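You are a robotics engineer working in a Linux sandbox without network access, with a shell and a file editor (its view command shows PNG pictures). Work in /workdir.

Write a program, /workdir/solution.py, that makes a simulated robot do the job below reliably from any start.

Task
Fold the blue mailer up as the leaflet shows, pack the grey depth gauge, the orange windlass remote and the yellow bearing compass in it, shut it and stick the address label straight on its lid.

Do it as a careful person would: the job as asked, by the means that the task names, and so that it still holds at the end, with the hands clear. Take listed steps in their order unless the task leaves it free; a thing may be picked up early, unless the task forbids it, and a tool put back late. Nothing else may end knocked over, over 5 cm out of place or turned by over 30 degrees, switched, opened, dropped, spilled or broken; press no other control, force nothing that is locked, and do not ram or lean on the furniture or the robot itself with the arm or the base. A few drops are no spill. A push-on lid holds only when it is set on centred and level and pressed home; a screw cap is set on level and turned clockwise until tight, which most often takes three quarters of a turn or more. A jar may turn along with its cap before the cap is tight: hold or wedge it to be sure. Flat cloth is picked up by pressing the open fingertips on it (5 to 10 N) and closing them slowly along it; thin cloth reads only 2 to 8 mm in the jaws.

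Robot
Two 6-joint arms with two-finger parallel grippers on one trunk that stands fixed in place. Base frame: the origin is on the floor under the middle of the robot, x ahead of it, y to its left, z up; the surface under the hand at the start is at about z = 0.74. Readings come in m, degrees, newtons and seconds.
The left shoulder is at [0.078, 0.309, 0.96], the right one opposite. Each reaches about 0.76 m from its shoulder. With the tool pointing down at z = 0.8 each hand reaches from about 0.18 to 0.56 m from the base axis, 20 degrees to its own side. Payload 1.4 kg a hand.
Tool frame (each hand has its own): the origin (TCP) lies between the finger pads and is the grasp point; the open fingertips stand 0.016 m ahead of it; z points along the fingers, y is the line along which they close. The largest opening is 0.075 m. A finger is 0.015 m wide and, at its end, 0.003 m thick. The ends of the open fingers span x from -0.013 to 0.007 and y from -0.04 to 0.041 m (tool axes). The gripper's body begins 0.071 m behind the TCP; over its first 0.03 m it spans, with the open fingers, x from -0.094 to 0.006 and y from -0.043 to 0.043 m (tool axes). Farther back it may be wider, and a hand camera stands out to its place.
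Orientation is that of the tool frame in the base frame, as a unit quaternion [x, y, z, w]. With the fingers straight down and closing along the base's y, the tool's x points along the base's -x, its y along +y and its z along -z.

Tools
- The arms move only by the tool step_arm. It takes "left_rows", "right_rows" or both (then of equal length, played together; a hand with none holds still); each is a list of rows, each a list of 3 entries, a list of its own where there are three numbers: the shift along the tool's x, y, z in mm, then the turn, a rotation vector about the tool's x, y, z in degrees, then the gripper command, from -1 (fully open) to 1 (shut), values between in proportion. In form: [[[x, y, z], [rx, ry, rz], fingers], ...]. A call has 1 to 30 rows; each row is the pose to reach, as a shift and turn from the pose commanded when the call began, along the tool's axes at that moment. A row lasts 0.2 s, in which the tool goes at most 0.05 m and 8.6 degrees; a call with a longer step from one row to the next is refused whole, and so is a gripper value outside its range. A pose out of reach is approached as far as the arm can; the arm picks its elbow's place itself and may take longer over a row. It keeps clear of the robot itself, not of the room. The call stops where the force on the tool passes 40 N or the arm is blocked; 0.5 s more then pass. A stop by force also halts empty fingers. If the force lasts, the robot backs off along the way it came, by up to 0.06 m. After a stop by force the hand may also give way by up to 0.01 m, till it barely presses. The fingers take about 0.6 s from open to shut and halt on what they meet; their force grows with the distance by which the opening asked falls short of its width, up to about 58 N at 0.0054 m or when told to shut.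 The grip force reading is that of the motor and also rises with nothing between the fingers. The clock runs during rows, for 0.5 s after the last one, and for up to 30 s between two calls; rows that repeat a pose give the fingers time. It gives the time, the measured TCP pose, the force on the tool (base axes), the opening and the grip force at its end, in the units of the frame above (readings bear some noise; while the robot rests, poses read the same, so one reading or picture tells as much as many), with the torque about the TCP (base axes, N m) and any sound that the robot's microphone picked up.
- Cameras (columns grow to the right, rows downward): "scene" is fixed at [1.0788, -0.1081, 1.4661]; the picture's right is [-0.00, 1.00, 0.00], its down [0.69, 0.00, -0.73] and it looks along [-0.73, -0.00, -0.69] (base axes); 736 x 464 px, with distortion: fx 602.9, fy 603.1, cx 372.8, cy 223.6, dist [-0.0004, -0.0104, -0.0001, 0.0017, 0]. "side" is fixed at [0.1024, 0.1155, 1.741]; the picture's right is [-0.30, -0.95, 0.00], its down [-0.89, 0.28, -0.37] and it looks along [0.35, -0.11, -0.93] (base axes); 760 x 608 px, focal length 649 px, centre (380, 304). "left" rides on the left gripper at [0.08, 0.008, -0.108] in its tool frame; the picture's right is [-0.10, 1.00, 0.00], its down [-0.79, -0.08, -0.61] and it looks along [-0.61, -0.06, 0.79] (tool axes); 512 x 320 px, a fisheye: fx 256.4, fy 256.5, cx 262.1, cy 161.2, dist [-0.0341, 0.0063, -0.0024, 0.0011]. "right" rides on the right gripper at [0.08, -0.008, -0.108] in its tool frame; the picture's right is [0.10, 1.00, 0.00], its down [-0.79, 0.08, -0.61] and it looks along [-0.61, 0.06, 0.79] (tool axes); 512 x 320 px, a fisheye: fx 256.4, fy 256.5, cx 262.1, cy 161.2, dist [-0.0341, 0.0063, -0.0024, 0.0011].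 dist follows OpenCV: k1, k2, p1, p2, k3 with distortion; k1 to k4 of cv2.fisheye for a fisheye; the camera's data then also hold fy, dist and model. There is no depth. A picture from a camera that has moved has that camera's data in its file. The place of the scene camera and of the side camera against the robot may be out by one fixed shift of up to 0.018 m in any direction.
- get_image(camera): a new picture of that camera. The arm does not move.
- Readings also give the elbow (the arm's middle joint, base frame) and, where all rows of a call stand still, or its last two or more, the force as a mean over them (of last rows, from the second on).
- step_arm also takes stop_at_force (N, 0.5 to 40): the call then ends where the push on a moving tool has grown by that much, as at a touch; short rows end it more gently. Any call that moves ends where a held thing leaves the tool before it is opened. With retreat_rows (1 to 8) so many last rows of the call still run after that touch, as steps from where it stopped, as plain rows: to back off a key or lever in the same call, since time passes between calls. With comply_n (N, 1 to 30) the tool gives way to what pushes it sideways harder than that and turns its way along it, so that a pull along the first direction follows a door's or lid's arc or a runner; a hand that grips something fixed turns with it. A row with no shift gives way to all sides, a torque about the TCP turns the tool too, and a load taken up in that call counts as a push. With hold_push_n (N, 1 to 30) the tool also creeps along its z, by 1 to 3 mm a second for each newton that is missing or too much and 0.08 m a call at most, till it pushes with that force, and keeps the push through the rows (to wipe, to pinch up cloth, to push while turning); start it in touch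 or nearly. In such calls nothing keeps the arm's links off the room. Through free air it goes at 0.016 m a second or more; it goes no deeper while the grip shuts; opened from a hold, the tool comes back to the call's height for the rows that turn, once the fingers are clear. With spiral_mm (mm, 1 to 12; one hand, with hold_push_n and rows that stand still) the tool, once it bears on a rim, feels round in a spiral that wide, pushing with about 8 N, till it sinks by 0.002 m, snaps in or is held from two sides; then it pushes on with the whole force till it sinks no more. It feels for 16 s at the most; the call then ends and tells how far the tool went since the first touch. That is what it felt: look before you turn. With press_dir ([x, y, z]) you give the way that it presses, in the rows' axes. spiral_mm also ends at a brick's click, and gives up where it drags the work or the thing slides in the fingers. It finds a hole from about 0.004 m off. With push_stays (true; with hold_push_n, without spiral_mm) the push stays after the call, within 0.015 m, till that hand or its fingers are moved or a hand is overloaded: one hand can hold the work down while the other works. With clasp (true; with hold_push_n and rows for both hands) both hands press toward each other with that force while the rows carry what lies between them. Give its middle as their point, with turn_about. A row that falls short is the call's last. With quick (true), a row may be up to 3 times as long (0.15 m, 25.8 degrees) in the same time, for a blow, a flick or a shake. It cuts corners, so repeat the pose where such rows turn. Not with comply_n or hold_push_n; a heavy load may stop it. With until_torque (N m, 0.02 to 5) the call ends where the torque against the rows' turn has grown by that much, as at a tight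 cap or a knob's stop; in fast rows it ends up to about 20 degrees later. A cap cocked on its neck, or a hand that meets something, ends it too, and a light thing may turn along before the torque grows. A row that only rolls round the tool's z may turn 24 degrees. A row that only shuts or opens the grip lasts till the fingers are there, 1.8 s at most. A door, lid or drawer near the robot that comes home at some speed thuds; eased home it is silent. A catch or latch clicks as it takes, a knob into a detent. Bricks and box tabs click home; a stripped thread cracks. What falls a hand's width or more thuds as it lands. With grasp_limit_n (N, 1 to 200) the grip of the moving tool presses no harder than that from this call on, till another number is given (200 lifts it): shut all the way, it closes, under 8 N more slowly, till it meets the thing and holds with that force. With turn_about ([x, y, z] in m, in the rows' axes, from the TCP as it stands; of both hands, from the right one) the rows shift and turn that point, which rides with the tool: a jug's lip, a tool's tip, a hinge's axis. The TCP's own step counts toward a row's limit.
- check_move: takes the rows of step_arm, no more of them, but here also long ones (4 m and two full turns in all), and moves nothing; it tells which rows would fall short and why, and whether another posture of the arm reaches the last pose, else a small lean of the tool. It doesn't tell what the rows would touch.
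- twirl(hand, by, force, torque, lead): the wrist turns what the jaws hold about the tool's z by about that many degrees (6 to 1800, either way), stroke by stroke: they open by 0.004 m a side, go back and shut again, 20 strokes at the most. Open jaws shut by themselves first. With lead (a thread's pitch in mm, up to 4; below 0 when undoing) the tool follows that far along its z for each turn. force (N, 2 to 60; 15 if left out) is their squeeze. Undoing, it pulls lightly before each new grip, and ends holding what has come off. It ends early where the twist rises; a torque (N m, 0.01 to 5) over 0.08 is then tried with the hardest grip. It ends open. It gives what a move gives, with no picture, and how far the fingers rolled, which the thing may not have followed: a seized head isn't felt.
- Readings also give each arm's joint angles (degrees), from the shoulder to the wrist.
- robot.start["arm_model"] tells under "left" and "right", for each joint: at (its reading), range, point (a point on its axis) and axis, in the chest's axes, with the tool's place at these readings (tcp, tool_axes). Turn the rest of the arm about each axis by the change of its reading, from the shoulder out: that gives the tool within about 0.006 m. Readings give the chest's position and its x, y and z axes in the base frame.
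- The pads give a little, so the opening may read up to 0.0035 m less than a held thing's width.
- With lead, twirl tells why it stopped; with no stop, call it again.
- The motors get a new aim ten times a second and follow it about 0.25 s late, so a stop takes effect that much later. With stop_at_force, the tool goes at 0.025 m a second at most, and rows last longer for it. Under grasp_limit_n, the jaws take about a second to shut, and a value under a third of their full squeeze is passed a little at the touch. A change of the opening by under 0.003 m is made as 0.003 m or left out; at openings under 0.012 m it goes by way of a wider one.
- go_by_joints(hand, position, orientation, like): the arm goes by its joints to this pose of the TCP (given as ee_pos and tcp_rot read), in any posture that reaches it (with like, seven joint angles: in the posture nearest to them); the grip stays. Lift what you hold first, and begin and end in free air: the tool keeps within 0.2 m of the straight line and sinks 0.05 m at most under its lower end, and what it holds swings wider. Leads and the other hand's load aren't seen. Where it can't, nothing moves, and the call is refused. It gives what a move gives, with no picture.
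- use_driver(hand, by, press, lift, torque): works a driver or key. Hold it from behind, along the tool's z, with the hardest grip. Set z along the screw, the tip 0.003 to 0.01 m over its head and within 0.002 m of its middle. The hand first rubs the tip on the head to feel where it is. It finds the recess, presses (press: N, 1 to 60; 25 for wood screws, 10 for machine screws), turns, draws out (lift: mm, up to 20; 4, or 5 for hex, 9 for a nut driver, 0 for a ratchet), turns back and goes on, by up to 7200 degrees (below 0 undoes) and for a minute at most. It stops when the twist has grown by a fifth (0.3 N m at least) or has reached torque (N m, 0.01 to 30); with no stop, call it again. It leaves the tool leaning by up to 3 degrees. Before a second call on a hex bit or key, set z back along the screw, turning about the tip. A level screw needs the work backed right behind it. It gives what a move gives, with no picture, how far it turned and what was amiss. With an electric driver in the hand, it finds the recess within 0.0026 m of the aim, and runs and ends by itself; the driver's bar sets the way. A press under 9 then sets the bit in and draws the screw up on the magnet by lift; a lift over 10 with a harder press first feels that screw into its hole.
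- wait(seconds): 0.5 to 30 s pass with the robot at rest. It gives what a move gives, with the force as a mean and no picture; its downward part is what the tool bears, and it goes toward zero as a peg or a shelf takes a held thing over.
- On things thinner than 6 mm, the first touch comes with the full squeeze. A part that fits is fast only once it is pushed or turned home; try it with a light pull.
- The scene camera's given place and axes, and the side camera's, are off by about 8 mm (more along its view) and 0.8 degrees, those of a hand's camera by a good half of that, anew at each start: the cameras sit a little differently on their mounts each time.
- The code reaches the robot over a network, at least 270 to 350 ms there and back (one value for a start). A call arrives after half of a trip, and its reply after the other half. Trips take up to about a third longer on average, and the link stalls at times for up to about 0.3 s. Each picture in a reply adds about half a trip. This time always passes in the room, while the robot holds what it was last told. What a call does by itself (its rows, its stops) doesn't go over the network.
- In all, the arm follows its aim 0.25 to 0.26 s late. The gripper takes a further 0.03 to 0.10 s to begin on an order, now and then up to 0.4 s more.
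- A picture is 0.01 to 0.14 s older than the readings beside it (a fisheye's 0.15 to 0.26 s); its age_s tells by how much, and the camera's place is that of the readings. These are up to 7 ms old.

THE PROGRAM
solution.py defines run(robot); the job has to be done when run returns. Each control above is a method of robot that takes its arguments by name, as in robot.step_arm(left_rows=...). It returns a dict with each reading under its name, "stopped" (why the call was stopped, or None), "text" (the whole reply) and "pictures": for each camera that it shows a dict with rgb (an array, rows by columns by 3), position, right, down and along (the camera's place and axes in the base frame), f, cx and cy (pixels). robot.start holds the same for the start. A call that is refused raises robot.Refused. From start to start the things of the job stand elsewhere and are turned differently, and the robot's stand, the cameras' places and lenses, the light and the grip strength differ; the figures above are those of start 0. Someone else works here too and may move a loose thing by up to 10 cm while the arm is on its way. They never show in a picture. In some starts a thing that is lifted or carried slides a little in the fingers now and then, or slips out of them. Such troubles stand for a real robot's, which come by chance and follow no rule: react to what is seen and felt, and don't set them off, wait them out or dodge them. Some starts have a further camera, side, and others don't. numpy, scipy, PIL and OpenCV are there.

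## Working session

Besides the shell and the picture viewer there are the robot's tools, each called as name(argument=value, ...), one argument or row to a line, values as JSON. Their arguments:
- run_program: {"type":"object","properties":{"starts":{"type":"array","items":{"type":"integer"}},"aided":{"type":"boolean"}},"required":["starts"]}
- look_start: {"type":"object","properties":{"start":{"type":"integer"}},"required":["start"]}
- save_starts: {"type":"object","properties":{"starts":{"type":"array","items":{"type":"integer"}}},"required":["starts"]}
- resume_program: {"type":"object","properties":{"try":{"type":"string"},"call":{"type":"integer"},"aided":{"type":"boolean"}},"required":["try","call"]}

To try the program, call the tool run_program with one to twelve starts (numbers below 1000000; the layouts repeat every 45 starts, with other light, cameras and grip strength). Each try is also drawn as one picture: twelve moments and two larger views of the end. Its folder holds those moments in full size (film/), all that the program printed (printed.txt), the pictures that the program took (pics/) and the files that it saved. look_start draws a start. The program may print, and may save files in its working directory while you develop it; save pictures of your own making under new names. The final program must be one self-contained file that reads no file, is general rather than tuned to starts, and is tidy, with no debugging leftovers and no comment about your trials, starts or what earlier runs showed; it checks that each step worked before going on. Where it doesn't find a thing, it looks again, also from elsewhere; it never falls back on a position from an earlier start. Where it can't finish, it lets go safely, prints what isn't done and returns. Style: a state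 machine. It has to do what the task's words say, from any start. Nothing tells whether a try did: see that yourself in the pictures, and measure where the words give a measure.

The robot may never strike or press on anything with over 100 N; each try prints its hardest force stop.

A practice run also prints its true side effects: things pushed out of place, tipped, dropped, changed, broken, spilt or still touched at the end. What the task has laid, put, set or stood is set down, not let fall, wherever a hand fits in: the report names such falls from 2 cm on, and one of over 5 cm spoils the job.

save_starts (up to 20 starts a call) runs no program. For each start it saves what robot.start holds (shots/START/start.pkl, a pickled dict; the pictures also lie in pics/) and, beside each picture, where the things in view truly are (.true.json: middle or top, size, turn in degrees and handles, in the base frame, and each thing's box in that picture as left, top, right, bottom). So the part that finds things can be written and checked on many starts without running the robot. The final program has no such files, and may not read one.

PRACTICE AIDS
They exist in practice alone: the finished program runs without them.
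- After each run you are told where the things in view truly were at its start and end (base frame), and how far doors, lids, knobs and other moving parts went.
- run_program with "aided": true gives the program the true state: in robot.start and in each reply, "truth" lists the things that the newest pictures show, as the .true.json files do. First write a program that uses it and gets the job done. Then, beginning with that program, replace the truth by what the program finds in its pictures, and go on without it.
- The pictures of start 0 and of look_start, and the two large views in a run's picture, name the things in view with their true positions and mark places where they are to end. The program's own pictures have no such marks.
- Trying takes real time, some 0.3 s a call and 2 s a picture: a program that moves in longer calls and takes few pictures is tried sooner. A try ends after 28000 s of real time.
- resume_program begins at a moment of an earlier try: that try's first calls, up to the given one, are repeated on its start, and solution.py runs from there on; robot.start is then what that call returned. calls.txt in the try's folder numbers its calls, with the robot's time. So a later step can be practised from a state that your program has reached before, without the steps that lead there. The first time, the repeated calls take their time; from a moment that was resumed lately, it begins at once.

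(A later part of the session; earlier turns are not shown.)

```bash
cd /workdir/dev && cat p42_room.py p45_eyes.py p50_work.py
```

```text
# ---------------------------------------------------------------- keeping clear
# Margins are scaled so that 0 is a touch or a limit and 1 is comfortable.

BERTH = np.r_[np.clip(0.25 * (TIP - SHUT_HAND[:, 2]), 0.004, 0.012), np.full(sum(len(b) for _, b in ARM), 0.015)]
FINGERS, FINGERTIPS = np.flatnonzero(JAW), np.flatnonzero(SHUT_HAND[:, 2] > 0.005)


def panel_gaps(balls, frames, far=0.03):
    """[..., ball, panel]: the gap between the two, up to far."""
    flat = balls.reshape(-1, 4)
    normals = frames[:, :3, 2]
    heights = abs(flat[:, :3] @ normals.T - (normals * frames[:, :3, 3]).sum(1) - CARD / 2) - CARD / 2
    gaps = np.full(heights.shape, far)
    for k, (m, bounds) in enumerate(zip(frames, BOUNDS)):
        near = np.flatnonzero(heights[:, k] - flat[:, 3] < far)
        beside = ((flat[near, :3] - m[:3, 3]) @ (m[:3, :2] @ bounds[:, :2].T) - bounds[:, 2]).max(1)
        gaps[near, k] = np.minimum(np.hypot(np.maximum(beside, 0), np.maximum(heights[near, k], 0)) - flat[near, 3], far)
    return gaps.reshape(balls.shape[:-1] + (len(frames),))


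class Posture:
    """An arm at some true joint angles: where it is, and where the robot's own guard takes it to be."""

    def __init__(self, arm, joints, opening, load=0, held=None):
        aim = arm.reading_at(joints) + load
        frames = arm.true.frames(joints)
        self.margin = (joint_margin(aim) - 1.5) / 10
        self.balls, self.told = arm_balls(frames, opening), arm_balls(arm.nominal.frames(aim), opening)
        self.held = None if held is None else moved_balls(frames[..., 6, :, :], held)

    def margin_to(self, other):
        gap = np.minimum(ball_gap(self.balls, other.balls) - 0.002, ball_gap(self.told, other.told) - 0.007)
        if self.held is not None:
            gap = np.minimum(gap, ball_gap(self.held, other.balls))
        return gap / 0.015


class Room:
    """What the arms must keep clear of: the table, the robot itself, and boxes around the things on the table."""

    def __init__(self):
        self.boxes = {}

    def add(self, name, place, half):
        self.boxes[name] = (inverse(place), np.array(half))

    def gaps(self, balls):
        gaps = box_gaps(balls, *BASE)
        for back, half in self.boxes.values():
            gaps = np.minimum(gaps, box_gaps(moved_balls(back, balls), 0, half))
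        return gaps

    def margins(self, posture, card, other, touch=()):
        """[..., 6]: margins to the joints' ends, the robot, the other arm, the things, the table and the card."""
        balls, told = posture.balls, posture.told[..., :HAND, :]
        own = np.minimum(box_gaps(told, *BASE).min(-1), ball_gap(told, posture.told[..., HAND:HAND + 6, :])) - 0.007
        things = ((self.gaps(balls) - 0.002) / BERTH).min(-1)
        table, panels = balls[..., 2] - balls[..., 3] - TABLE, panel_gaps(balls, card)
        if touch:
            table[..., FINGERTIPS] = panels[..., FINGERTIPS, :] = 1
            for name in touch:
                panels[..., FINGERS, NAMES.index(name)] = 1
        table, panels = (table / BERTH).min(-1), (panels.min(-1) / BERTH).min(-1)
        if posture.held is not None:
            held = posture.held
            things = np.minimum(things, self.gaps(held).min(-1) / 0.012)
            table = np.minimum(table, (held[..., 2] - held[..., 3] - TABLE).min(-1) / 0.012)
            panels = np.minimum(panels, panel_gaps(held, card).min((-1, -2)) / 0.012)
        return vector(posture.margin, own / 0.012, 2 if other is None else posture.margin_to(other), things, table, panels)

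    def route(self, arm, end, opening, card, other, held=None):
        """True joint angles to go through from where the arm is to end, or None."""
        def margin(joints):
            return self.margins(Posture(arm, joints, opening, held=held), card, other)[..., 1:].min(-1)

        ends = np.array([arm.joints_at(arm.goal), end])
        end_poses, end_margins = arm.true.tool(ends), margin(ends) - 0.15

        def clear(a, b):
            joints = np.linspace(a, b, int(abs(b - a).sum() / 2.5) + 3)
            way, angle = apart(arm.true.tool(joints)[:, None], end_poses)
            return (margin(joints) > np.minimum((end_margins + 12 * way + 0.01 * angle).min(1), 1.3)).all()

        if clear(*ends):
            return [end]
        random = np.random.default_rng(0)
        trees = [[[ends[0]]], [[end]]]
        for attempt in range(400):
            own, facing = trees[attempt % 2], trees[1 - attempt % 2]
            branch = own[int(random.random() ** 2 * len(own))]
            pose = arm.true.tool(branch[-1])
            way = unit(random.normal(size=3) * min(1.0, attempt / 20) + Z - pose[:3, 2]) * random.uniform(0.03, 0.2)
            joints, stretch = arm.true.solve(shift(*way) @ pose)
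            if len(branch) > 1:
                joints[3:] += random.random() ** 2 * (facing[0][0] - joints)[3:]
            joints = np.clip(joints, JOINT_LOW + 10, JOINT_HIGH - 10)
            if stretch < 3 or not clear(branch[-1], joints):
                continue
            own.append(branch + [joints])
            for far in sorted(facing, key=lambda b: abs(b[-1] - joints).sum())[:3]:
                if clear(joints, far[-1]):
                    path = own[-1] + far[::-1]
                    return (path[::-1] if attempt % 2 else path)[1:]
        return None


def optimise(rate, low, high, random, count=240, rounds=5):
    """The best of many tries within the bounds; rate gives the score of each row of a stack of them."""
    low, high = np.array(low, float), np.array(high, float)
    tries = random.uniform(low, high, (2 * count, len(low)))
    scores = rate(tries)
    for k in range(rounds):
        best = np.argsort(-scores)[:max(4, 30 >> k)]
        noise = random.normal(size=(count, len(low))) * (high - low) * 0.16 * 0.65 ** k
        new = np.clip(tries[random.choice(best, count)] + noise * (random.random(noise.shape) < 0.7), low, high)
        tries, scores = np.vstack([tries[best], new]), np.r_[scores[best], rate(new)]
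    return tries[scores.argmax()], scores.max()


# ---------------------------------------------------------------- looking

def own_hand_mask(view, tool, opening):
    """Where a hand camera's picture shows the hand itself, or nothing."""
    finger = np.array([(0.007, 0, 0.016), (0.007, 0.003, 0.016), (-0.005, 0, 0.016), (-0.005, 0.003, 0.016),
                       (0.007, 0.007, -0.018), (0.007, 0.022, -0.055), (0.007, 0.022, -0.068), (0.007, 0, -0.068),
                       (-0.05, 0, -0.033), (-0.094, 0, -0.05), (-0.094, 0, -0.068)]) + (0, opening / 2, 0)
    palm = np.array([(x, y, z) for x in (-0.094, 0.008) for y in (-0.05, 0, 0.05) for z in (-0.062, -0.1)])
    mask = np.zeros(view.rgb.shape[:2], np.uint8)
    for part in (finger, finger * (1, -1, 1), palm):
        cv2.fillConvexPoly(mask, cv2.convexHull(view.project(carry(tool, part)).round().astype(np.int32)), 1)
    rim = cv2.morphologyEx((view.smooth.max(2) < 14).astype(np.uint8), cv2.MORPH_OPEN, np.ones((5, 5), np.uint8))
    rim[:, 70:-70] = 0
    return cv2.dilate(mask | rim, np.ones((7, 7), np.uint8))


def card_evidence(view):
    """For each pixel: 1 where it shows the mailer's blue, -1 where it clearly does not, 0 where it is grey."""
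    red, green, blue = np.moveaxis(view.smooth, 2, 0)
    hue = (green - red) / np.maximum(blue - red, 1)
    card = (view.blueness > 0.15) & (hue > 0.2) & (hue < 0.7)
    other = (view.blueness < -0.1) | ((green > blue + 8) & (green > red + 8))
    return (card.astype(np.float32) - other) * (view.mask == 0)


def table_map(view, image, height, xs, ys):
    """The image as seen from above on a level plane; 0 where the view does not show the plane."""
    grid = np.stack([*np.meshgrid(xs, ys, indexing='ij'), np.full((len(xs), len(ys)), height)], -1)
    pixels = view.project(grid)
    seen = view.shows(pixels) & ((grid - view.eye) @ view.pose[:3, 2] > 0.02)
    values = view.sample(image, pixels)
    return values * (seen if values.ndim == 2 else seen[..., None])


def search_blank(views):
    """The place of the flat blank, to about a centimetre."""
    cell = 0.006
    xs, ys = np.arange(-0.25, 1.05, cell), np.arange(-0.85, 0.85, cell)
    evidence = sum(table_map(view, card_evidence(view), TABLE, xs, ys) for view in views).astype(np.float32)
    half, best = 60, (-np.inf,)
    for yaw in range(-180, 180, 4):
        shape = np.zeros((2 * half + 1, 2 * half + 1), np.uint8)
        for _, _, _, outline in PANELS.values():
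            corners = outline @ turn(Z, yaw)[:2, :2].T / cell + half
            cv2.fillPoly(shape, [corners[:, ::-1].round().astype(np.int32)], 1)
        pattern = 2.0 * shape - cv2.dilate(shape, np.ones((9, 9), np.uint8))
        _, score, _, (j, i) = cv2.minMaxLoc(cv2.matchTemplate(evidence, pattern.astype(np.float32), cv2.TM_CCORR))
        best = max(best, (score, yaw, xs[i + half], ys[j + half]))
    return frame(turn(Z, best[1]), (best[2], best[3], TABLE))


class Eyes:
    """Takes pictures with the cameras' corrected places, and calibrates the arms and cameras on the flat blank."""

    ERROR_DOUBT = np.array([(1, 1, 1, 3, 2.5, 2.5), (0, 0.05, 0.12, 0.2, 0.2, 0)])
    STAND_DOUBT = np.array([0.01, 0.008, 0.006, 0.01, 0.02, 0.001])
    MOUNT_DOUBT = np.array([0.004, 0.004, 0.008, 0.007, 0.007, 0.007])

    def __init__(self, motion):
        self.robot, self.arms = motion.robot, motion.arms
        self.fixed = {name: None for name in self.robot.start['pictures'] if name not in SIDE}
        self.calibrated = False

    def view(self, camera):
        view = View(self.robot.get_image(camera=camera)['pictures'][camera])
        view.camera = camera
        margin = (0, 0, 0, 0.008 if self.calibrated else 0.02)
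        view.robot = np.vstack([arm_balls(arm.true.frames(arm.joints), arm.opening) + margin
                                for hand, arm in self.arms.items() if hand != camera])
        if camera in SIDE:
            arm = self.arms[camera]
            arm.seen = np.zeros(6)
            view.reading = arm.reading
            view.nominal = inverse(arm.nominal.tool(arm.reading)) @ view.pose
            view.pose = arm.pose @ view.nominal @ arm.mount
            view.mask = own_hand_mask(view, arm.pose, arm.opening)
            view.slack = (joint_twists(arm.true.frames(arm.joints)).T * np.radians(SLACK) if self.calibrated
                          else free_twists(view.eye, 0.012, 3))
        elif self.fixed[camera] is None:
            view.slack = free_twists(view.eye, 0.008, 0.6)
        else:
            view.pose, view.slack = self.fixed[camera], free_twists(view.eye, 0.001, 0.1)
        return view

    def fit(self, mailer, views, place_doubt, fold_doubt):
        """Fits the mailer to the views and keeps what that shows of where each hand is."""
        fit = Fit(mailer, views, place_doubt, fold_doubt)
        for k, view in enumerate(views):
            if view.camera in SIDE and self.calibrated:
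                self.arms[view.camera].seen = SLACK * fit.x[fit.part(2 + k)]
        return fit

    def calibrate(self, place, views):
        """Finds the joints' errors, the cameras' places and the blank's place; returns it and the misfit."""
        sights = []
        for view in views:
            fit = Fit(Mailer(place), [view], np.zeros((6, 0)), {}, rounds=11)
            if view.camera in SIDE and fit.quality > 0.5:
                doubt = view.slack @ np.linalg.inv(fit.information[-6:, -6:] + np.eye(6)) @ view.slack.T
                frames = self.arms[view.camera].nominal.frames(view.reading)
                slack = joint_twists(frames).T * np.radians(SLACK)
                whiten = np.linalg.inv(np.linalg.cholesky(doubt + slack @ slack.T))
                sights.append((view, np.array([np.ones(6), gravity_torque(frames)]), whiten))

        def unpack(x):
            arms = {hand: (part[:12].reshape(2, 6) * self.ERROR_DOUBT + (0 * SAG, SAG),
                           Linkage(hand, small_motion(part[12:18] * self.STAND_DOUBT)),
                           small_motion(part[18:] * self.MOUNT_DOUBT))
                    for hand, part in zip(SIDE, x[3:].reshape(2, 24))}
            return place @ frame(turn(Z, x[2]), (0.01 * x[0], 0.01 * x[1], 0)) @ inverse(place), arms

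        def misfits(x):
            moved, arms = unpack(x)
            rows = []
            for view, terms, whiten in sights:
                errors, linkage, mount = arms[view.camera]
                camera = linkage.tool(view.reading + (errors * terms).sum(0)) @ view.nominal @ mount
                seen = moved @ view.pose
                off = rotvec(seen[:3, :3] @ camera[:3, :3].T)
                rows.append(whiten @ np.r_[seen[:3, 3] - camera[:3, 3] - cross(off, camera[:3, 3]), off])
            return np.array(rows)

        x, weights = np.zeros(51), np.ones((len(sights), 1))
        for _ in range(4):
            x = least_squares(lambda x: np.r_[(misfits(x) * weights).ravel(), x], x, max_nfev=6, x_scale=1.0).x
            sizes = np.sqrt((misfits(x) ** 2).mean(1))
            weights = 1 / np.sqrt(1 + (sizes[:, None] / 1.5) ** 4)
        moved, arms = unpack(x)
        for hand, arm in self.arms.items():
            arm.errors, arm.true, arm.mount = arms[hand]
        for view in views:
            if view.camera in self.fixed:
                self.fixed[view.camera] = moved @ view.pose
        good = [view.camera for (view, _, _), size in zip(sights, sizes) if size < 2]
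        self.calibrated = min(good.count(hand) for hand in SIDE) >= 5
        return moved @ place, sizes


# ---------------------------------------------------------------- moving about and watching the mailer

def level_doubt(place, metres, degrees, lift=0.0, tilt=0.0):
    return free_twists(place[:3, 3], (metres, metres, lift), (tilt, tilt, degrees))


class Manoeuvre:
    """Named lists of steps, and further margins and a liking by which to choose among such manoeuvres."""

    def __init__(self, margins=(), liking=0.0, **parts):
        self.parts, self.margins, self.liking = parts, margins, liking

    def __getitem__(self, name):
        return self.parts[name]

    @property
    def steps(self):
        return [step for part in self.parts.values() for step in part]


class Workplace:
    """The robot, the room and the mailer as they are known, and the ways to move among them and look again."""

    def __init__(self, robot):
        self.motion = Motion(robot)
        self.arms = self.motion.arms
        self.eyes = Eyes(self.motion)
        self.room = Room()
        self.random = np.random.default_rng(0)
        self.mailer = None

    def posture(self, hand):
        arm = self.arms[hand]
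        return Posture(arm, arm.joints_at(arm.goal), max(arm.opening, arm.grip), arm.load)

    def sweep(self, hand, manoeuvre):
        """All the room that an arm takes in a manoeuvre, as one posture."""
        arm, steps = self.arms[hand], [step for step in manoeuvre.steps if step.card is not None]
        posture = Posture(arm, np.array([arm.true.solve(step.pose)[0] for step in steps]),
                          np.array([step.opening for step in steps]))
        keep = np.r_[0:2 * len(FINGER):3, 2 * len(FINGER):posture.balls.shape[1]]
        posture.balls, posture.told = posture.balls[:, keep].reshape(-1, 4), posture.told[:, keep].reshape(-1, 4)
        return posture

    def margins(self, hand, manoeuvre, other):
        """[..., margin]: the least margins of a manoeuvre, or of a stack of them."""
        arm, steps = self.arms[hand], [step for step in manoeuvre.steps if step.card is not None]
        solved = [arm.true.solve(step.pose) for step in steps]
        reach = np.min([np.minimum(joint_margin(joints) + 4, stretch - 3) for joints, stretch in solved], 0) / 10
        least = np.full(reach.shape + (6,), 2.0)
        least[..., 0] = reach
        near = reach > min(0, np.median(reach))
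        least[~near, 1:] = -3
        for step, (joints, _) in zip(steps, solved):
            load = step.yielding(arm.true.frames(joints))
            posture = Posture(arm, joints[near], np.broadcast_to(step.opening, reach.shape)[near], load[near])
            least[near] = np.minimum(least[near], self.room.margins(posture, step.card.frames(), other, step.touch))
        return np.concatenate([least] + [np.broadcast_to(m, reach.shape)[..., None] for m in manoeuvre.margins], -1)

    def plan(self, hand, build, bounds, other=None):
        """The arguments of build, within bounds, that give the best manoeuvre, and its least margin."""
        def rate(tries):
            manoeuvre = build(*tries.T)
            margins = self.margins(hand, manoeuvre, other)
            least = margins.min(-1)
            return (np.minimum(least, 0.9) + 0.3 * np.clip(margins, -3, 1.6).mean(-1)
                    + manoeuvre.liking * np.clip(least + 0.5, 0, 1))

        best = optimise(rate, *zip(*bounds), self.random)[0]
        return best, self.margins(hand, build(*best[:, None]), other).min()

    def travel(self, hand, pose, opening, held=None, settle=True):
        """Takes a hand through free air to a pose."""
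        arm = self.arms[hand]
        way, angle = apart(arm.meant, pose)
        if way > 0.12 or angle > 25:
            arm.seen = np.zeros(6)
        end = arm.true.solve(pose)[0]
        route = self.room.route(arm, end, max(opening, arm.opening), self.mailer.frames(), self.posture(OTHER[hand]), held)
        if route is None:
            raise Setback(f'no free way for the {hand} hand')
        self.motion.move(hand, [Step(arm.true.tool(joints), opening) for joints in route])
        if settle:
            self.motion.settle([hand])

    def park(self, hand, opening=OPEN):
        """Takes a hand aside, its camera toward the mailer."""
        s = SIDE[hand]
        self.travel(hand, frame(leaning(-70 * s, 0, -10), (0.31, 0.36 * s, 0.97)), opening, settle=False)

    def look(self, cameras, metres=0.003, degrees=1.0, folds=(), lift=0.0, tilt=0.0):
        """Fits the mailer to new pictures; the arguments say how far it may be from where it was taken to be."""
        views = [self.eyes.view(camera) for camera in cameras]
        doubt = {name: 0.7 for name in NAMES[1:]} | dict(folds)
        fit = self.eyes.fit(self.mailer, views, level_doubt(self.mailer.place, metres, degrees, lift, tilt), doubt)
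        self.mailer = fit.mailer
        return fit

    def sights_of(self, hand, count):
        """Joint angles from which a hand's camera looks at the blank."""
        yaw, about_x, about_y, u, v, height = self.random.uniform(
            (-180, -45, -40, -0.08, -0.06, 0.18), (180, 45, 35, 0.16, 0.14, 0.3), (60 * count, 6)).T
        rotation = leaning(yaw, about_x, about_y)
        gaze = turned(rotation, (-0.61, 0, 0.79))
        eye = carry(self.mailer.place, vector(u, SIDE[hand] * v, 0)) + scaled(gaze, height / gaze[:, 2])
        joints, stretch = self.arms[hand].true.solve(tool_at(rotation, eye, (0.08, 0, -0.108)))
        good = (gaze[:, 2] < -0.6) & (rotation[:, 2, 2] < -0.6) & (np.minimum(joint_margin(joints), stretch) > 8)
        return joints[good][:count]

    def next_sights(self, seen):
        """For both hands at once: the sights most unlike those so far that a straight move leads to."""
        card, choices = self.mailer.frames(), []
        starts = {hand: arm.joints_at(arm.goal) for hand, arm in self.arms.items()}
        for pair in zip(*(self.sights_of(hand, 400) for hand in SIDE)):
            ends = dict(zip(SIDE, pair))
            postures = {hand: Posture(self.arms[hand], np.linspace(starts[hand], ends[hand], 16), OPEN) for hand in SIDE}
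            margins = np.min([self.room.margins(postures[hand], card, postures[OTHER[hand]])[:, 1:].min(1)
                              for hand in SIDE], 0)
            if margins[-1] > 1.6 and margins.min() > min(1.6, margins[0] - 0.1):
                novelty = sum(min([80.0] + [size(ends[hand] - old[hand]) for old in seen]) for hand in SIDE)
                choices.append((novelty - 0.25 * max(abs(ends[hand] - starts[hand]).sum() for hand in SIDE), ends))
                if len(choices) == 6:
                    break
        if not choices:
            raise Setback('no free place to look at the blank from')
        return max(choices, key=lambda choice: choice[0])[1]

    def find_blank(self):
        """The flat blank's place from the fixed cameras; returns their views."""
        views = [self.eyes.view(camera) for camera in self.eyes.fixed]
        place = search_blank(views)
        fit = Fit(Mailer(place), views, level_doubt(place, 0.012, 2.5), {})
        if fit.quality < 0.35:
            raise Setback('the flat mailer is not to be seen')
        self.mailer = fit.mailer
        return views

    def survey(self):
        """Looks at the flat blank from many sides with both hands, to learn where the hands truly are."""
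        self.find_blank()
        place = self.mailer.place
        self.room.add('leaflet', place @ shift(0.5, 0, 0.17), (0.15, 0.3, 0.17))
        self.room.add('all', place @ shift(0, 0, 0), (0.5, 0.2, 0.015))
        for hand, s in SIDE.items():
            self.room.add(hand, place @ shift(0.15, 0.42 * s, 0.045), (0.35, 0.24, 0.045))
        seen, views = [], []
        for _ in range(8):
            seen.append(self.next_sights(seen))
            self.motion.play({hand: [Step(arm.true.tool(seen[-1][hand]), OPEN)] * 2 for hand, arm in self.arms.items()},
                             speed=0.035)
            views += [self.eyes.view(hand) for hand in SIDE]
        views += [self.eyes.view(camera) for camera in self.eyes.fixed]
        place, self.sizes = self.eyes.calibrate(place, views)
        self.mailer = Mailer(place)
        for name in ('all', *SIDE):
            del self.room.boxes[name]
        if not self.eyes.calibrated:
            raise Setback('the views of the blank do not agree')
```

```bash
cd /workdir/dev && cat p55_flap.py x_dev.py x_do.py e23.py mk.sh
```

```text
# ---------------------------------------------------------------- ways to fold a flap
# Each of these builds a manoeuvre from a few numbers, or a stack of manoeuvres from arrays of them.

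FINGER_RIM = np.array([(x, side * np.interp(-z, (-0.016, 0, 0.03, 0.055), (0.0025, 0.004, 0.012, 0.022)), z)
                       for z in np.arange(TIP, -0.05, -0.003) for x in (0.007, z - 0.021) for side in (1, -1)])
CREASE_MOMENTS = (0.75, 1.05)


def depth_inside(name, points, way=None):
    """How far points of the flat blank lie inside a panel, or how far it is from them to its outline along a way."""
    bounds = BOUNDS[NAMES.index(name)]
    bounds = bounds[size(bounds[:, :2]) > 0]
    depths = bounds[:, 2] - points[..., :2] @ bounds[:, :2].T
    if way is not None:
        depths = depths / np.maximum(way[..., :2] @ bounds[:, :2].T, 0.01)
    return depths.min(-1)


class Flap:
    """A panel's own frame: x runs out from its crease, y along the crease, z out of its inner face."""

    def __init__(self, mailer, name):
        _, point, axis, outline = PANELS[name]
        self.flat = frame(np.array([cross(Z, axis), -axis, Z]).T, point)
        self.frame, self.name = mailer.panel(name) @ self.flat, name
        self.axes, self.run = self.frame[:3, :3], -axis.sum()
        own = (outline - point[:2]) @ self.flat[:2, :2]
        self.length, self.moment = own[:, 0].max(), CREASE_MOMENTS[abs(axis).argmax()] * np.ptp(own[:, 1])

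    def point(self, along, out, up=0.0):
        """along is the blank's u or v, whichever runs along the crease."""
        return carry(self.frame, vector(out, self.run * along, up))

    def folding(self, degrees):
        """The motion of the flap when it is folded further."""
        return hinge(self.frame[:3, 3], -self.axes[:, 1], degrees)

    def inside(self, along, out, way=None):
        return depth_inside(self.name, carry(self.flat, vector(out, self.run * along, 0)),
                            None if way is None else turned(self.flat, way))


def corner(lean):
    """The x of the fingertip's corner that leads when the tool leans about its y."""
    return 0.0005 - 0.0055 * np.tanh(lean / 3)


def sign(x):
    return np.where(x < 0, -1.0, 1.0)


def backed_off(pose, distance):
    return pose @ shift(0, 0, -distance)


def edge_pinch(mailer, name, along, flip, lean, top):
    """Lifts a flap by top degrees: one fingertip bears down on its crease while the other squeezes its edge."""
    flap, flip, press, rest = Flap(mailer.folded({name: 0}), name), sign(flip), 17, mailer.folds[name]
    span = flap.length * math.cos(math.radians(rest)) + 0.004
    touch = [n for n in NAMES if CARRIED[NAMES.index(n), NAMES.index(name)]]

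    def step(angle=0, out=0.0, tilt=0, height=0.0, force=0.0, share=0.0, told=None, card=None, opening=span):
        rotation = flap.axes @ turn(Y, math.degrees(CARD / span) + tilt) @ leaning(-90 * flip, 0, lean)
        foot = flap.point(along, opening - 0.005 + out, height - CARD / 2)
        pose = flap.folding(angle) @ tool_at(rotation, foot, vector(corner(lean), flip * opening / 2, TIP))
        at = carry(pose, vector(corner(lean), flip * opening * (share - 0.5), TIP))
        return Step(pose, opening, -force * Z, at, card, touch, told)

    if rest < 3:
        hover = step(0, 0.005, 3, 0.015, card=mailer)
        land = [step(0, 0.005, 3), step(0, 0.005, 3, 0, 2, 1), step(0, -0.001, 3, 0, 0.5, 1), step(force=3, share=0.5),
                step(force=press, share=0.15, card=mailer)]
    else:
        wide = min(span + 0.01, OPEN)
        hover = step(height=0.015 + flap.length * math.sin(math.radians(rest)), card=mailer, opening=wide)
        land = [step(0, 0, -2, 0.002, opening=wide), step(0, 0, -2, 0.002, press, card=mailer, opening=wide)]
    return Manoeuvre(
        liking=top / 60 - (lean / 50) ** 2, hover=[hover], land=land,
        squeeze=[step(force=press, share=0.15 * (rest < 3), told=span / 2)] * 3,
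        lift=[step(top * k / 12, force=press, told=span / 2, card=mailer if k % 6 == 0 else None) for k in range(1, 13)],
        leave=[step(top, force=press / 2, told=OPEN), step(top, told=OPEN, card=mailer),
               step(top, height=0.035 + 0.6 * flap.length * math.sin(math.radians(rest)), told=OPEN, card=mailer)])


def crank(mailer, name, crease, top, end, press, along, out, slant, flip):
    """Takes a flap by its faces, turns it about a crease to top degrees and back to end, bearing down meanwhile."""
    first, root, rest, touch = Flap(mailer, name), Flap(mailer, crease), mailer.folds[crease], [name]
    heading = turn(Z, slant)
    depth = np.clip(first.inside(along, out, heading[..., 0]), 0, 0.06)
    held = tool_at(first.axes @ heading @ turn(Y, 90) @ leaning(90 * sign(flip)), first.point(along, out))
    foot = root.point((first.point(along, out) - root.frame[:3, 3]) @ root.axes[:, 1] * root.run, 0)

    def step(angle, effort=0.0, down=0.0, opening=CARD, told=0, back=0.0):
        return Step(backed_off(root.folding(angle - rest) @ held, back), opening, -down * Z, foot,
                    mailer.folded({crease: angle}), touch, told, -effort * root.moment * root.axes[:, 1])

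    rise = np.linspace(rest, top, 2 + int((top - rest) / 22))[1:]
    fall = np.linspace(top, end, 2 + int((top - end) / 30))[1:]
    return Manoeuvre(
        margins=[(first.inside(along, out) - 0.009) / 0.006, (0.045 - depth) / 0.015],
        hover=[Step(backed_off(held, depth + 0.014), 0.022, card=mailer)],
        enter=[step(rest, opening=0.022, told=0.022)], shut=[Step(held, CARD, told=0)] * 2,
        fold=[step(angle, min(1, (angle - rest) / 30), press) for angle in rise],
        ease=[step(angle, (angle - end) / max(top - end, 1), press * (angle > end)) for angle in fall],
        leave=[step(end, opening=0.022, told=0.022, back=back) for back in (0, 0, depth + 0.016)])


def bearing(flap, rotation, along, depth, clear=0.0):
    """The pose in which the shut fingers bear on a flap's edge or outer face, where they touch, and a margin."""
    local = flap.axes.T @ rotation
    past = local[..., 2, 2] < 0
    down = unit(vector(np.where(past, local[..., 0, 2], -1), 0, local[..., 2, 2] * past))
    away = vector(np.maximum(-down[..., 2], 1e-3), 0, np.minimum(down[..., 0], -0.05))
    tip = vector(flap.length, flap.run * along, 0) + scaled(down, depth)
    rim = (FINGER_RIM - (0, 0, TIP)) @ np.swapaxes(local, -1, -2) + tip[..., None, :]
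    needed = np.minimum((-CARD / 2 - rim[..., 2]) / away[..., 2:], (flap.length - rim[..., 0]) / away[..., :1]).max(-1)
    pose = flap.frame @ tool_at(local, tip + scaled(away, needed + clear))
    contact = flap.point(along, flap.length - depth * np.clip(local[..., 2, 2] * 4, 0, 1))
    return pose, contact, np.minimum((-away[..., 2] - 0.3) / 0.35, (0.02 - needed) / 0.008)


def crease_force(state, name, crease, contact):
    """The force at a point of a panel that just bends a crease."""
    flap, root = Flap(state, name), Flap(state, crease)
    lever = (contact - root.frame[:3, 3]) @ flap.axes[:, 0]
    return scaled(flap.axes[:, 2], root.moment / np.maximum(lever, 0.02))


def push(states, name, along, depth, *angles):
    """Folds a flap through the states with the shut fingers; angles are those of the tool at the start and end."""
    begin, end, touch, margins = np.array(angles[:3]), np.array(angles[3:]), [name], []
    folds = [state.folds[name] for state in states]

    def step(state, clear=0.0, effort=0.0):
        share = (state.folds[name] - folds[0]) / (max(folds) - folds[0])
        rotation = states[0].place[:3, :3] @ leaning(*(begin + share * (end - begin)))
        pose, contact, margin = bearing(Flap(state, name), rotation, along, depth, clear)
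        margins.append(margin)
        return Step(pose, 0, effort * crease_force(state, name, name, contact), contact, state, touch)

    enter, leave = step(states[0], 0.006), step(states[-1], 0.008)
    fold = [step(state, 0, min(1, (state.folds[name] - folds[0]) / 28)) for state in states[:-1]]
    ease = [step(state, 0, (state.folds[name] - folds[-1]) / (max(folds) - folds[-1]))
            for state in states[-3::-1] if state.folds[name] > folds[-1]]
    return Manoeuvre(
        margins=[np.min(margins, 0)], liking=-(abs(end - begin).sum(0) / 300) ** 2,
        hover=[Step(backed_off(enter.pose, depth + 0.014), 0, card=states[0], touch=touch)], enter=[enter], fold=fold,
        leave=ease + [leave, Step(backed_off(leave.pose, depth + 0.016), 0, card=states[-1], touch=touch)])


def roll(mailer, side, along, depth, yaw, first_tilt, first_lean, lean, seat):
    """Raises a side wall by its inner wall, rolls that over the ears and presses its tabs home with the palm."""
    outer, top, inner = touch = [side + part for part in (' outer', ' top', ' inner')]
    flip, margins, base = SIDE[side], [], Flap(mailer.folded({outer: 0}), outer)
    rest, out, tilt, snug = np.array([mailer.folds[name] for name in touch]), 0.04, 26, 0.0105

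    def state(folds):
        return mailer.folded(dict(zip(touch, np.maximum(folds, rest))))

    def raising(folds, share, effort, clear=0.0):
        card = state(folds)
        rotation = (base.axes @ turn(Y, first_tilt + share * (tilt - first_tilt))
                    @ leaning(-90 * flip + yaw * (1 - share), 0, first_lean + share * (lean - first_lean)))
        flap = Flap(card, inner)
        pose, contact, margin = bearing(flap, rotation, along, depth + share * (flap.length - out - depth), clear)
        margins.append(margin)
        return Step(pose, 0, effort * crease_force(card, inner, outer, contact), contact, card, touch)

    def rolling(folds, tilt, opening=None, crease=inner, told=None):
        card = state(folds)
        rotation = base.axes @ turn(Y, tilt) @ leaning(-90 * flip, 0, lean)
        contact = Flap(card, inner).point(along, out, -CARD / 2 - 0.0015)
        force = crease_force(card, inner, crease, contact)
        if opening is None:
            opening = (CARD / 2 - (contact - base.frame[:3, 3]) @ base.axes[:, 0]) / math.cos(math.radians(tilt)) - 0.0015
            force = force * Z
        pose = tool_at(rotation, contact, vector(corner(lean), -flip * (opening / 2 + 0.0015), TIP))
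        return Step(pose, opening, force, contact, card, touch, told)

    def seating(above, force=0.0, opening=snug, card=None):
        ridge = base.point(seat, -0.0034, 0.0685 + above)
        pose = tool_at(base.axes @ leaning(-90 * flip, 0, -46), ridge, (0.006, 0, -0.071))
        return Step(pose, opening, -force * Z, ridge, card, touch)

    enter, home = raising((0, 0, 0), 0, 0, 0.006), state((90, 90, 90))
    lift = [raising(folds, share, effort) for folds, share, effort in (
        ((0, 0, 0), 0, 0), ((7, 3, rest[2] + 4), 0.1, 0.7), ((18, 6, rest[2] + 8), 0.25, 1), ((32, 8, 28), 0.5, 1),
        ((48, 8, 30), 0.8, 1), ((64, 8, 30), 1, 1))]
    return Manoeuvre(
        margins=[np.min(margins, 0)], liking=-((lean + 25) / 60) ** 2 - (yaw / 90) ** 2,
        hover=[Step(backed_off(enter.pose, depth + 0.014), 0, card=mailer, touch=touch)], enter=[enter], lift=lift,
        spread=[rolling((66, 8, 30), tilt, opening, outer) for opening in np.linspace(0, OPEN, 6)],
        stand=[rolling(folds, tilt, OPEN, outer) for folds in ((80, 8, 30), (90, 10, 36), (90, 10, 48))],
        over=[rolling((90, 10, 62), tilt, OPEN), rolling((90, 10, 76), tilt, 0.064), rolling((90, 10, 88), tilt)],
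        down=[rolling(folds, less) for folds, less in (((90, 10, 102), 22), ((90, 14, 116), 17), ((90, 26, 122), 11),
                                                        ((90, 42, 122), 4))],
        lean=[seating(0.014, opening=0.017, card=home)],
        shut=[seating(0.01)] * 2,
        seat=[seating(0.003, 4), seating(0, 12), seating(0, 20)],
        leave=[seating(0.01), seating(0.01, opening=0.024), seating(0.01, opening=0.024),
               seating(0.075, opening=0.024, card=home)])


def bear_down(states, panels, u, v, yaw, lean, opening=0.04, press=15):
    """Holds the mailer down with both fingertips on one of its flat panels."""
    place = states[0].place
    pose = place @ tool_at(leaning(yaw, 0, lean), vector(u, v, CARD), vector(corner(lean), 0, TIP))
    across = turned(turn(Z, yaw), Y)[..., :2] * (opening / 2 + 0.002)
    tips = vector(u, v) + np.array([across, -across])
    inside = np.max([depth_inside(name, tips).min(0) for name in panels], 0)
    return Manoeuvre(
        margins=[(inside - 0.003) / 0.006],
        hover=[Step(shift(0, 0, 0.025) @ pose, opening, card=states[0])],
        land=[Step(pose, opening), Step(pose, opening, -press * Z)],
        stay=[Step(pose, opening, -press * Z, card=state, touch=panels) for state in states],
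        leave=[Step(pose, opening), Step(shift(0, 0, 0.025) @ pose, opening, card=states[-1])])


# ---- development harness
import pickle, glob, os, time
np.set_printoptions(precision=3,suppress=True,linewidth=200)
class Spy:
    def __init__(s,robot,n=0): s.r=robot; s.n=n; s.truth=robot.start.get('truth') or []; s.log=[]; s.job=None; s.tag=''
    def __getattr__(s,k):
        a=getattr(s.r,k)
        if k in('start','Refused') or not callable(a): return a
        def f(**kw):
            r=a(**kw); s.n+=1; s.truth=r.get('truth') or s.truth
            if k=='get_image' and s.job:
                j=s.job; s.log.append(dict(n=s.n,tag=s.tag,cam=kw['camera'],pic=r['pictures'][kw['camera']],truth=s.truth,state=freeze(j)))
            elif r.get('stopped') or any(w in r.get('text','') for w in('out of reach','sound','click','heard')): print('  !!',s.n,r.get('stopped'),[l[:150] for l in r['text'].split('\n') if not l.startswith(('left_','right_','chest','time'))])
            return r
        return f
def freeze(j):
    def plain(o):
        if isinstance(o,dict): return {k:plain(v) for k,v in o.items() if k not in('robot','pictures','truth','arm_model','random')}
        if isinstance(o,(list,tuple)): return type(o)(plain(v) for v in o)
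        if type(o).__name__ in('Arm','Motion','Eyes','Room','Mailer','Linkage','Job','Workplace','Thing','Label') or o is j: return dict(__cls=type(o).__name__,**plain({k:v for k,v in o.__dict__.items() if not(k=='arms' and o is not j)}))
        if isinstance(o,np.ndarray): return o.copy()
        return o
    return plain(j)
def thaw(d,robot,cls=None):
    def build(o):
        if isinstance(o,dict) and '__cls' in o:
            x=object.__new__(cls if o is d and cls else globals()[o['__cls']]); x.__dict__.update({k:build(v) for k,v in o.items() if k!='__cls'}); return x
        if isinstance(o,dict): return {k:build(v) for k,v in o.items()}
        if isinstance(o,(list,tuple)): return type(o)(build(v) for v in o)
        return o.copy() if isinstance(o,np.ndarray) else o
    j=build(d); j.motion.arms=j.eyes.arms=j.arms; j.motion.robot=j.eyes.robot=robot; j.random=np.random.default_rng(1)
    return j
SHORT=lambda n:n.replace('blue mailer ','').replace('lid wing','wing').replace('wall top','top').replace(' wall','').replace('lid tuck','tuck').replace('tuck flap','tuck')
def true_folds(j): return {SHORT(t['name']):t['now'] for t in j.motion.robot.truth if 'now' in t}
def brief(F): return ' '.join('%s=%.0f'%(k.replace('right ','R').replace('left ','L').replace(' ear','E'),v) for k,v in F.items() if abs(v)>=1.5)
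def say(j,tag,h=None):
    s=''
    if h:
        a=j.arms[h]; P=inverse(j.mailer.place)@a.pose
        s='%s tip %s op %.1f sq %.0f F %s'%(h[0],(carry(P,(0,0,0.016))*1000).round(1),a.opening*1000,a.squeeze,(j.mailer.place[:3,:3].T@a.force).round())
    m=[t for t in j.motion.robot.truth if t['name']=='blue mailer']
    print(j.motion.robot.n,tag,s,'|',brief(true_folds(j)),'|',*((m[0]['centre'],m[0]['yaw']+90,m[0]['tilt']) if m and 'lag' not in tag else ()))
def checkpoint(j,name):
    pickle.dump((j.motion.robot.n,freeze(j)),open('cp_%s.pkl'%name,'wb')); print('CHECKPOINT',name,j.motion.robot.n,'t',j.motion.reply['time'])
def stored(run,name):
    if isinstance(name,int): return [(l['n'],l['state']) for l in pickle.load(open(glob.glob('/workdir/runs/%s*/log.pkl'%run)[0],'rb')) if l['n']==name][0]
    return pickle.load(open(glob.glob('/workdir/runs/%s*/cp_%s.pkl'%(run,name))[0],'rb'))
def begin(robot,cls,resume=None):
    spy=Spy(robot)
    if resume:
        spy.n,d=stored(*resume); j=thaw(d,spy,cls)
    else: j=cls(spy)
    spy.job=j; return j
def finish(j): pickle.dump(j.motion.robot.log,open('log.pkl','wb'))
def load(run,name):
    class R: start={}
    n,d=stored(run,name); return thaw(d,Spy(R(),n))

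def sync(j):
    j.eyes.view('scene'); j.mailer=j.mailer.folded(true_folds(j))
def pause(j,s):
    while s>0: j.motion.take(j.motion.robot.wait(seconds=min(s,30))); s-=30

MN='ik own other things table card'.split()
def report(j,h,build,p,other=None): return '%s %s'%(np.round(p,3),j.margins(h,build(*np.array(p)[:,None]),other)[0].round(1))
PUSH_ANGLES=[(-180,180),(-50,50),(-45,45)]*2
def best_hand(j,build,bounds,hands=SIDE,bonus=lambda p:0):
    R=[(h,*j.plan(h,build,bounds)) for h in hands]
    h,p,s=max(R,key=lambda r:min(r[2],0.8)+bonus(r[1])); print('  plan',h,report(j,h,build,p)); return h,p
def errs(j):
    T=true_folds(j); return ' '.join('%s %.0f/%.0f'%(k,j.mailer.folds[k],v) for k,v in T.items() if abs(v-j.mailer.folds[k])>1.5)
def see(j,cams,*a,**k):
    f=j.look(cams,*a,**k); print('  look',cams,'q %.2f'%f.quality,j.mailer.place[:2,3].round(4),errs(j)); return f
def arrive(j,h,make,**k):
    s=make()['hover'][0]; j.travel(h,s.pose,s.opening); see(j,[h],**k); M=make()
    j.motion.move(h,M['hover']); j.motion.settle([h]); return M
def clear(j,h):
    if j.arms[h].pose[2,3]<0.93: j.park(h)
def do_pinch(j,name,along,hands=SIDE,hold=10):
    build=lambda *p:edge_pinch(j.mailer,name,*p)
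    h,p=best_hand(j,build,[along,(-1,1),(-35,35),(25,60)],hands,lambda p:p[3]/60); clear(j,OTHER[h])
    M=arrive(j,h,lambda:build(*p))
    j.motion.move(h,M['land'],speed=0.006)
    j.motion.move(h,M['squeeze'],grasp_limit_n=8)
    j.motion.move(h,M['lift'],grasp_limit_n=8,rate=3); say(j,'lift',h)
    if hold: j.motion.wait(hold)
    j.motion.move(h,M['leave'],grasp_limit_n=200)
    j.mailer=j.mailer.folded({name:0.6*(j.mailer.folds[name]+p[3])-5}); see(j,[h,'scene'],folds={name:8}); say(j,'pinched '+name); return h
def plan_hold(j,h,states,other,panels=('floor',),u=(-.05,.05),v=(-.09,.09)):
    build=lambda *p:bear_down([j.mailer.folded(s.folds) for s in states],panels,*p)
    p,s=j.plan(h,build,[u,v,(-180,180),(-40,40)],other); print('  hold',h,report(j,h,build,p,other))
    return build(*p),s
def with_helper(j,build,bounds,S,hands,**k):
    best=None
    for h in hands:
        o=OTHER[h]; p,s=j.plan(h,build,bounds)
        if s<0 and best: continue
        H,sh=plan_hold(j,o,S,j.sweep(h,build(*p)),**k)
        if sh<0.7: p,s=j.plan(h,build,bounds,j.sweep(o,H)); H,sh=plan_hold(j,o,S,j.sweep(h,build(*p)),**k)
        print('  plan',h,report(j,h,build,p,j.sweep(o,H)))
        if best is None or min(s,sh)>best[0]: best=(min(s,sh),h,p,H)
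        if best[0]>0.7: break
    _,h,p,H=best; clear(j,h); o=OTHER[h]
    j.travel(o,H['hover'][0].pose,0.04,settle=False); j.motion.move(o,H['land'],speed=0.008)
    return h,p,H
def watch(j,h,steps,tag,boost=1,adapt=True,**k):
    for st in steps:
        b=j.motion.bear(h,[st],boost,**k)
        if adapt: boost=b
        j.eyes.view('scene'); say(j,'%s [%s] lag %.1f boost %.2f'%(tag,brief({n:st.card.folds[n] for n in st.touch}) if st.card else '',1000*apart(j.arms[h].pose,st.pose)[0],b),h)
    return boost
def do_push(j,name,along,angles,hands=SIDE,hold=10,**k):
    S=lambda:[j.mailer.folded({name:a}) for a in [j.mailer.folds[name]]+[a for a in angles[:-1] if a>j.mailer.folds[name]+5]+[angles[-1]]]
    build=lambda *p:push(S(),name,*p)
    h,p,H=with_helper(j,build,[along,(.012,.02)]+PUSH_ANGLES,S(),hands,**k)
    M=arrive(j,h,lambda:build(*p),folds={name:3})
    j.motion.move(h,M['enter'],speed=0.012)
    b=j.motion.bear(h,M['fold'],speed=0.008); b=watch(j,h,M['fold'][-1:],'push',b,speed=0.008)
    j.motion.wait(hold)
    j.motion.move(h,[s.boosted(b) for s in M['leave']],speed=0.015)
    j.mailer=j.mailer.folded({name:angles[-1]}); see(j,[h,'scene'],folds={name:8}); say(j,'pushed '+name)
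    j.motion.move(OTHER[h],H['leave']); return h
ROLL=[(-.018,.018),(.012,.02),(-40,40),(10,60),(-40,40),(-46,20),(-.042,-.015)]
HOIST=[(.08,.115),(.02,.047),(-90,120),(-1,1)]
def springs_to(top): return 0.59*top-4
def do_hoist(j,h='right'):
    name=h+' back ear'; clear(j,OTHER[h])
    for stroke in range(4):
        for top in (92,80,68,56,44):
            build=lambda *p:crank(j.mailer,name,'back',top,top if top==92 else springs_to(top)-3,5,*p)
            p,s=j.plan(h,build,HOIST,j.posture(OTHER[h])); print('  hoist',top,report(j,h,build,p))
            if s>0.4: break
        M=arrive(j,h,lambda:build(*p),folds={name:3,'back':3})
        j.motion.move(h,M['enter'],speed=0.012); j.motion.move(h,M['shut'],grasp_limit_n=200)
        j.motion.move(h,M['fold']); j.motion.wait(1 if top==92 else 8); j.mailer=M['fold'][-1].card; see(j,['scene',OTHER[h]],folds={'back':5},lift=0.002,tilt=1); say(j,'top',h)
        if top==92: break
        j.motion.move(h,M['ease']); j.motion.move(h,M['leave'],speed=0.015); j.mailer=M['leave'][-1].card
        see(j,[h,'scene'],0.005,2,folds={'back':6}); say(j,'stroke')
    s=M['fold'][-1]
    for f in (8,14):
        j.motion.move(h,[Step(s.pose,CARD,-f*Z,told=0,moment=s.moment)]*2); see(j,['scene',OTHER[h]],folds={'back':3},lift=0.002,tilt=1); say(j,'stay',h)
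    return M
def do_roll(j,h,side,p,verbose=False):
    M=arrive(j,h,lambda:roll(j.mailer,side,*p),folds={side+' inner':3})
    def go(part,**k):
        if verbose: watch(j,h,M[part],part,1,False,**k)
        else: j.motion.move(h,M[part][:-1] or M[part],**k); watch(j,h,M[part][-1:],part,1,False,**k)
    j.motion.move(h,M['enter'],speed=0.012)
    go('lift',speed=0.008)
    j.motion.move(h,M['spread'],speed=0.004); go('stand',speed=0.006); j.motion.wait(3)
    go('over',speed=0.004); go('down',speed=0.004,slips=5); go('lean',speed=0.008,rate=3,slips=5); checkpoint(j,'lean'+side)
    go('shut',slips=5)
    watch(j,h,M['seat'],'seat',1,False,speed=0.003,slips=5)
    j.motion.move(h,M['leave'],speed=0.015,slips=5); j.mailer=M['leave'][-1].card; see(j,[h,'scene']); say(j,'rolled')
def run(robot):
    j=begin(robot,Workplace,('032','ears4'))
    try:
        sync(j); K=do_hoist(j); assert true_folds(j).get("back",90)>86
        checkpoint(j,'held')
        build=lambda *p:roll(j.mailer,'left',*p)
        p,s=j.plan('left',build,ROLL,j.posture('right')); print(report(j,'left',build,p,j.posture('right')))
        do_roll(j,'left','left',p)
        j.motion.move('right',K['leave'],grasp_limit_n=200,speed=0.01); see(j,['right','left']); say(j,'free')
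        checkpoint(j,'rolled')
    finally: finish(j)
#!/bin/bash
cd /workdir/dev; cat p[0-9][0-9]_*.py "$@" > ../solution.py; python3 -m py_compile ../solution.py; date
```

```bash
cd /workdir/dev && cat lib.py && cat t3.py | head -40 && cat t4.py
```

```text
from util import *
import time
for f in sorted(glob.glob('/workdir/dev/p[0-9][0-9]_*.py')): exec(compile(open(f).read(),f,'exec'))
def true_mailer(T):
    m=[t for t in T if t['name']=='blue mailer'][0]
    F={}
    for t in T:
        if 'now' in t:
            n=t['name'].replace('blue mailer ','').replace('lid wing','wing').replace('wall top','top').replace(' wall','').replace('lid tuck','tuck').replace('tuck flap','tuck'); F[n]=t['now']
    return Mailer(frame(turn(Z,m['yaw']+90),(m['centre'][0],m['centre'][1],0.74)),F)
def overlay(view,mailer,scale=1,im=None):
    im=cv2.resize(view.rgb,None,fx=scale,fy=scale,interpolation=cv2.INTER_CUBIC) if im is None else im
    i,p,o,b=visible_edges(view,mailer.frames())
    for a,bb in zip((view.project(p)+0.5)*scale-0.5,b): cv2.circle(im,tuple(int(v) for v in a.round()),0 if scale<2 else 1,(255,0,255) if bb else (255,255,0),-1)
    return im
def tile(ims,n,name='a'):
    h=max(i.shape[0] for i in ims); w=max(i.shape[1] for i in ims)
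    ims=[np.pad(i,((0,h-i.shape[0]),(0,w-i.shape[1]),(0,0))) for i in ims]
    while len(ims)%n: ims.append(0*ims[0])
    save(name,np.vstack([np.hstack(ims[j:j+n]) for j in range(0,len(ims),n)]))
exec(open('/workdir/dev/x_dev.py').read())
from lib import *
exec(open('x_do.py').read())
j=load('032','ears4')
S=[j.mailer.folded({'back':a}) for a in (0,15,30,45,60,72,83,92)]
for k in range(3): best_hand(j,lambda *p:hoist(S,'right back ear',*p),HOIST,['right'])
j.mailer=S[-1]
for k in range(2): best_hand(j,lambda *p:roll(j.mailer,'left',*p),ROLL,['left'])
from lib import *
import sys
for r in sys.argv[1:]:
  L=pickle.load(open(glob.glob('../runs/%s*/log.pkl'%r)[0],'rb'))
  for l in L:
    F={SHORT(t['name']):t['now'] for t in l['truth'] if 'now' in t}
    if all('left '+k in F for k in('outer','top','inner')) and F['left top']>40 and l['cam']!='scene':
        m=Mailer(np.eye(4),F); P=m.panel('left inner')
        print(r,l['n'],[F['left '+k] for k in('outer','top','inner')],F.get('back'),F.get('front'),F.get('left back ear'),(carry(P,(0,0.246,0.0015))*1000).round(2))
print([t for t in L[-3]['truth'] if 'inner' in t['name'] or 'top' in t['name'] or 'outer' in t['name']])
```

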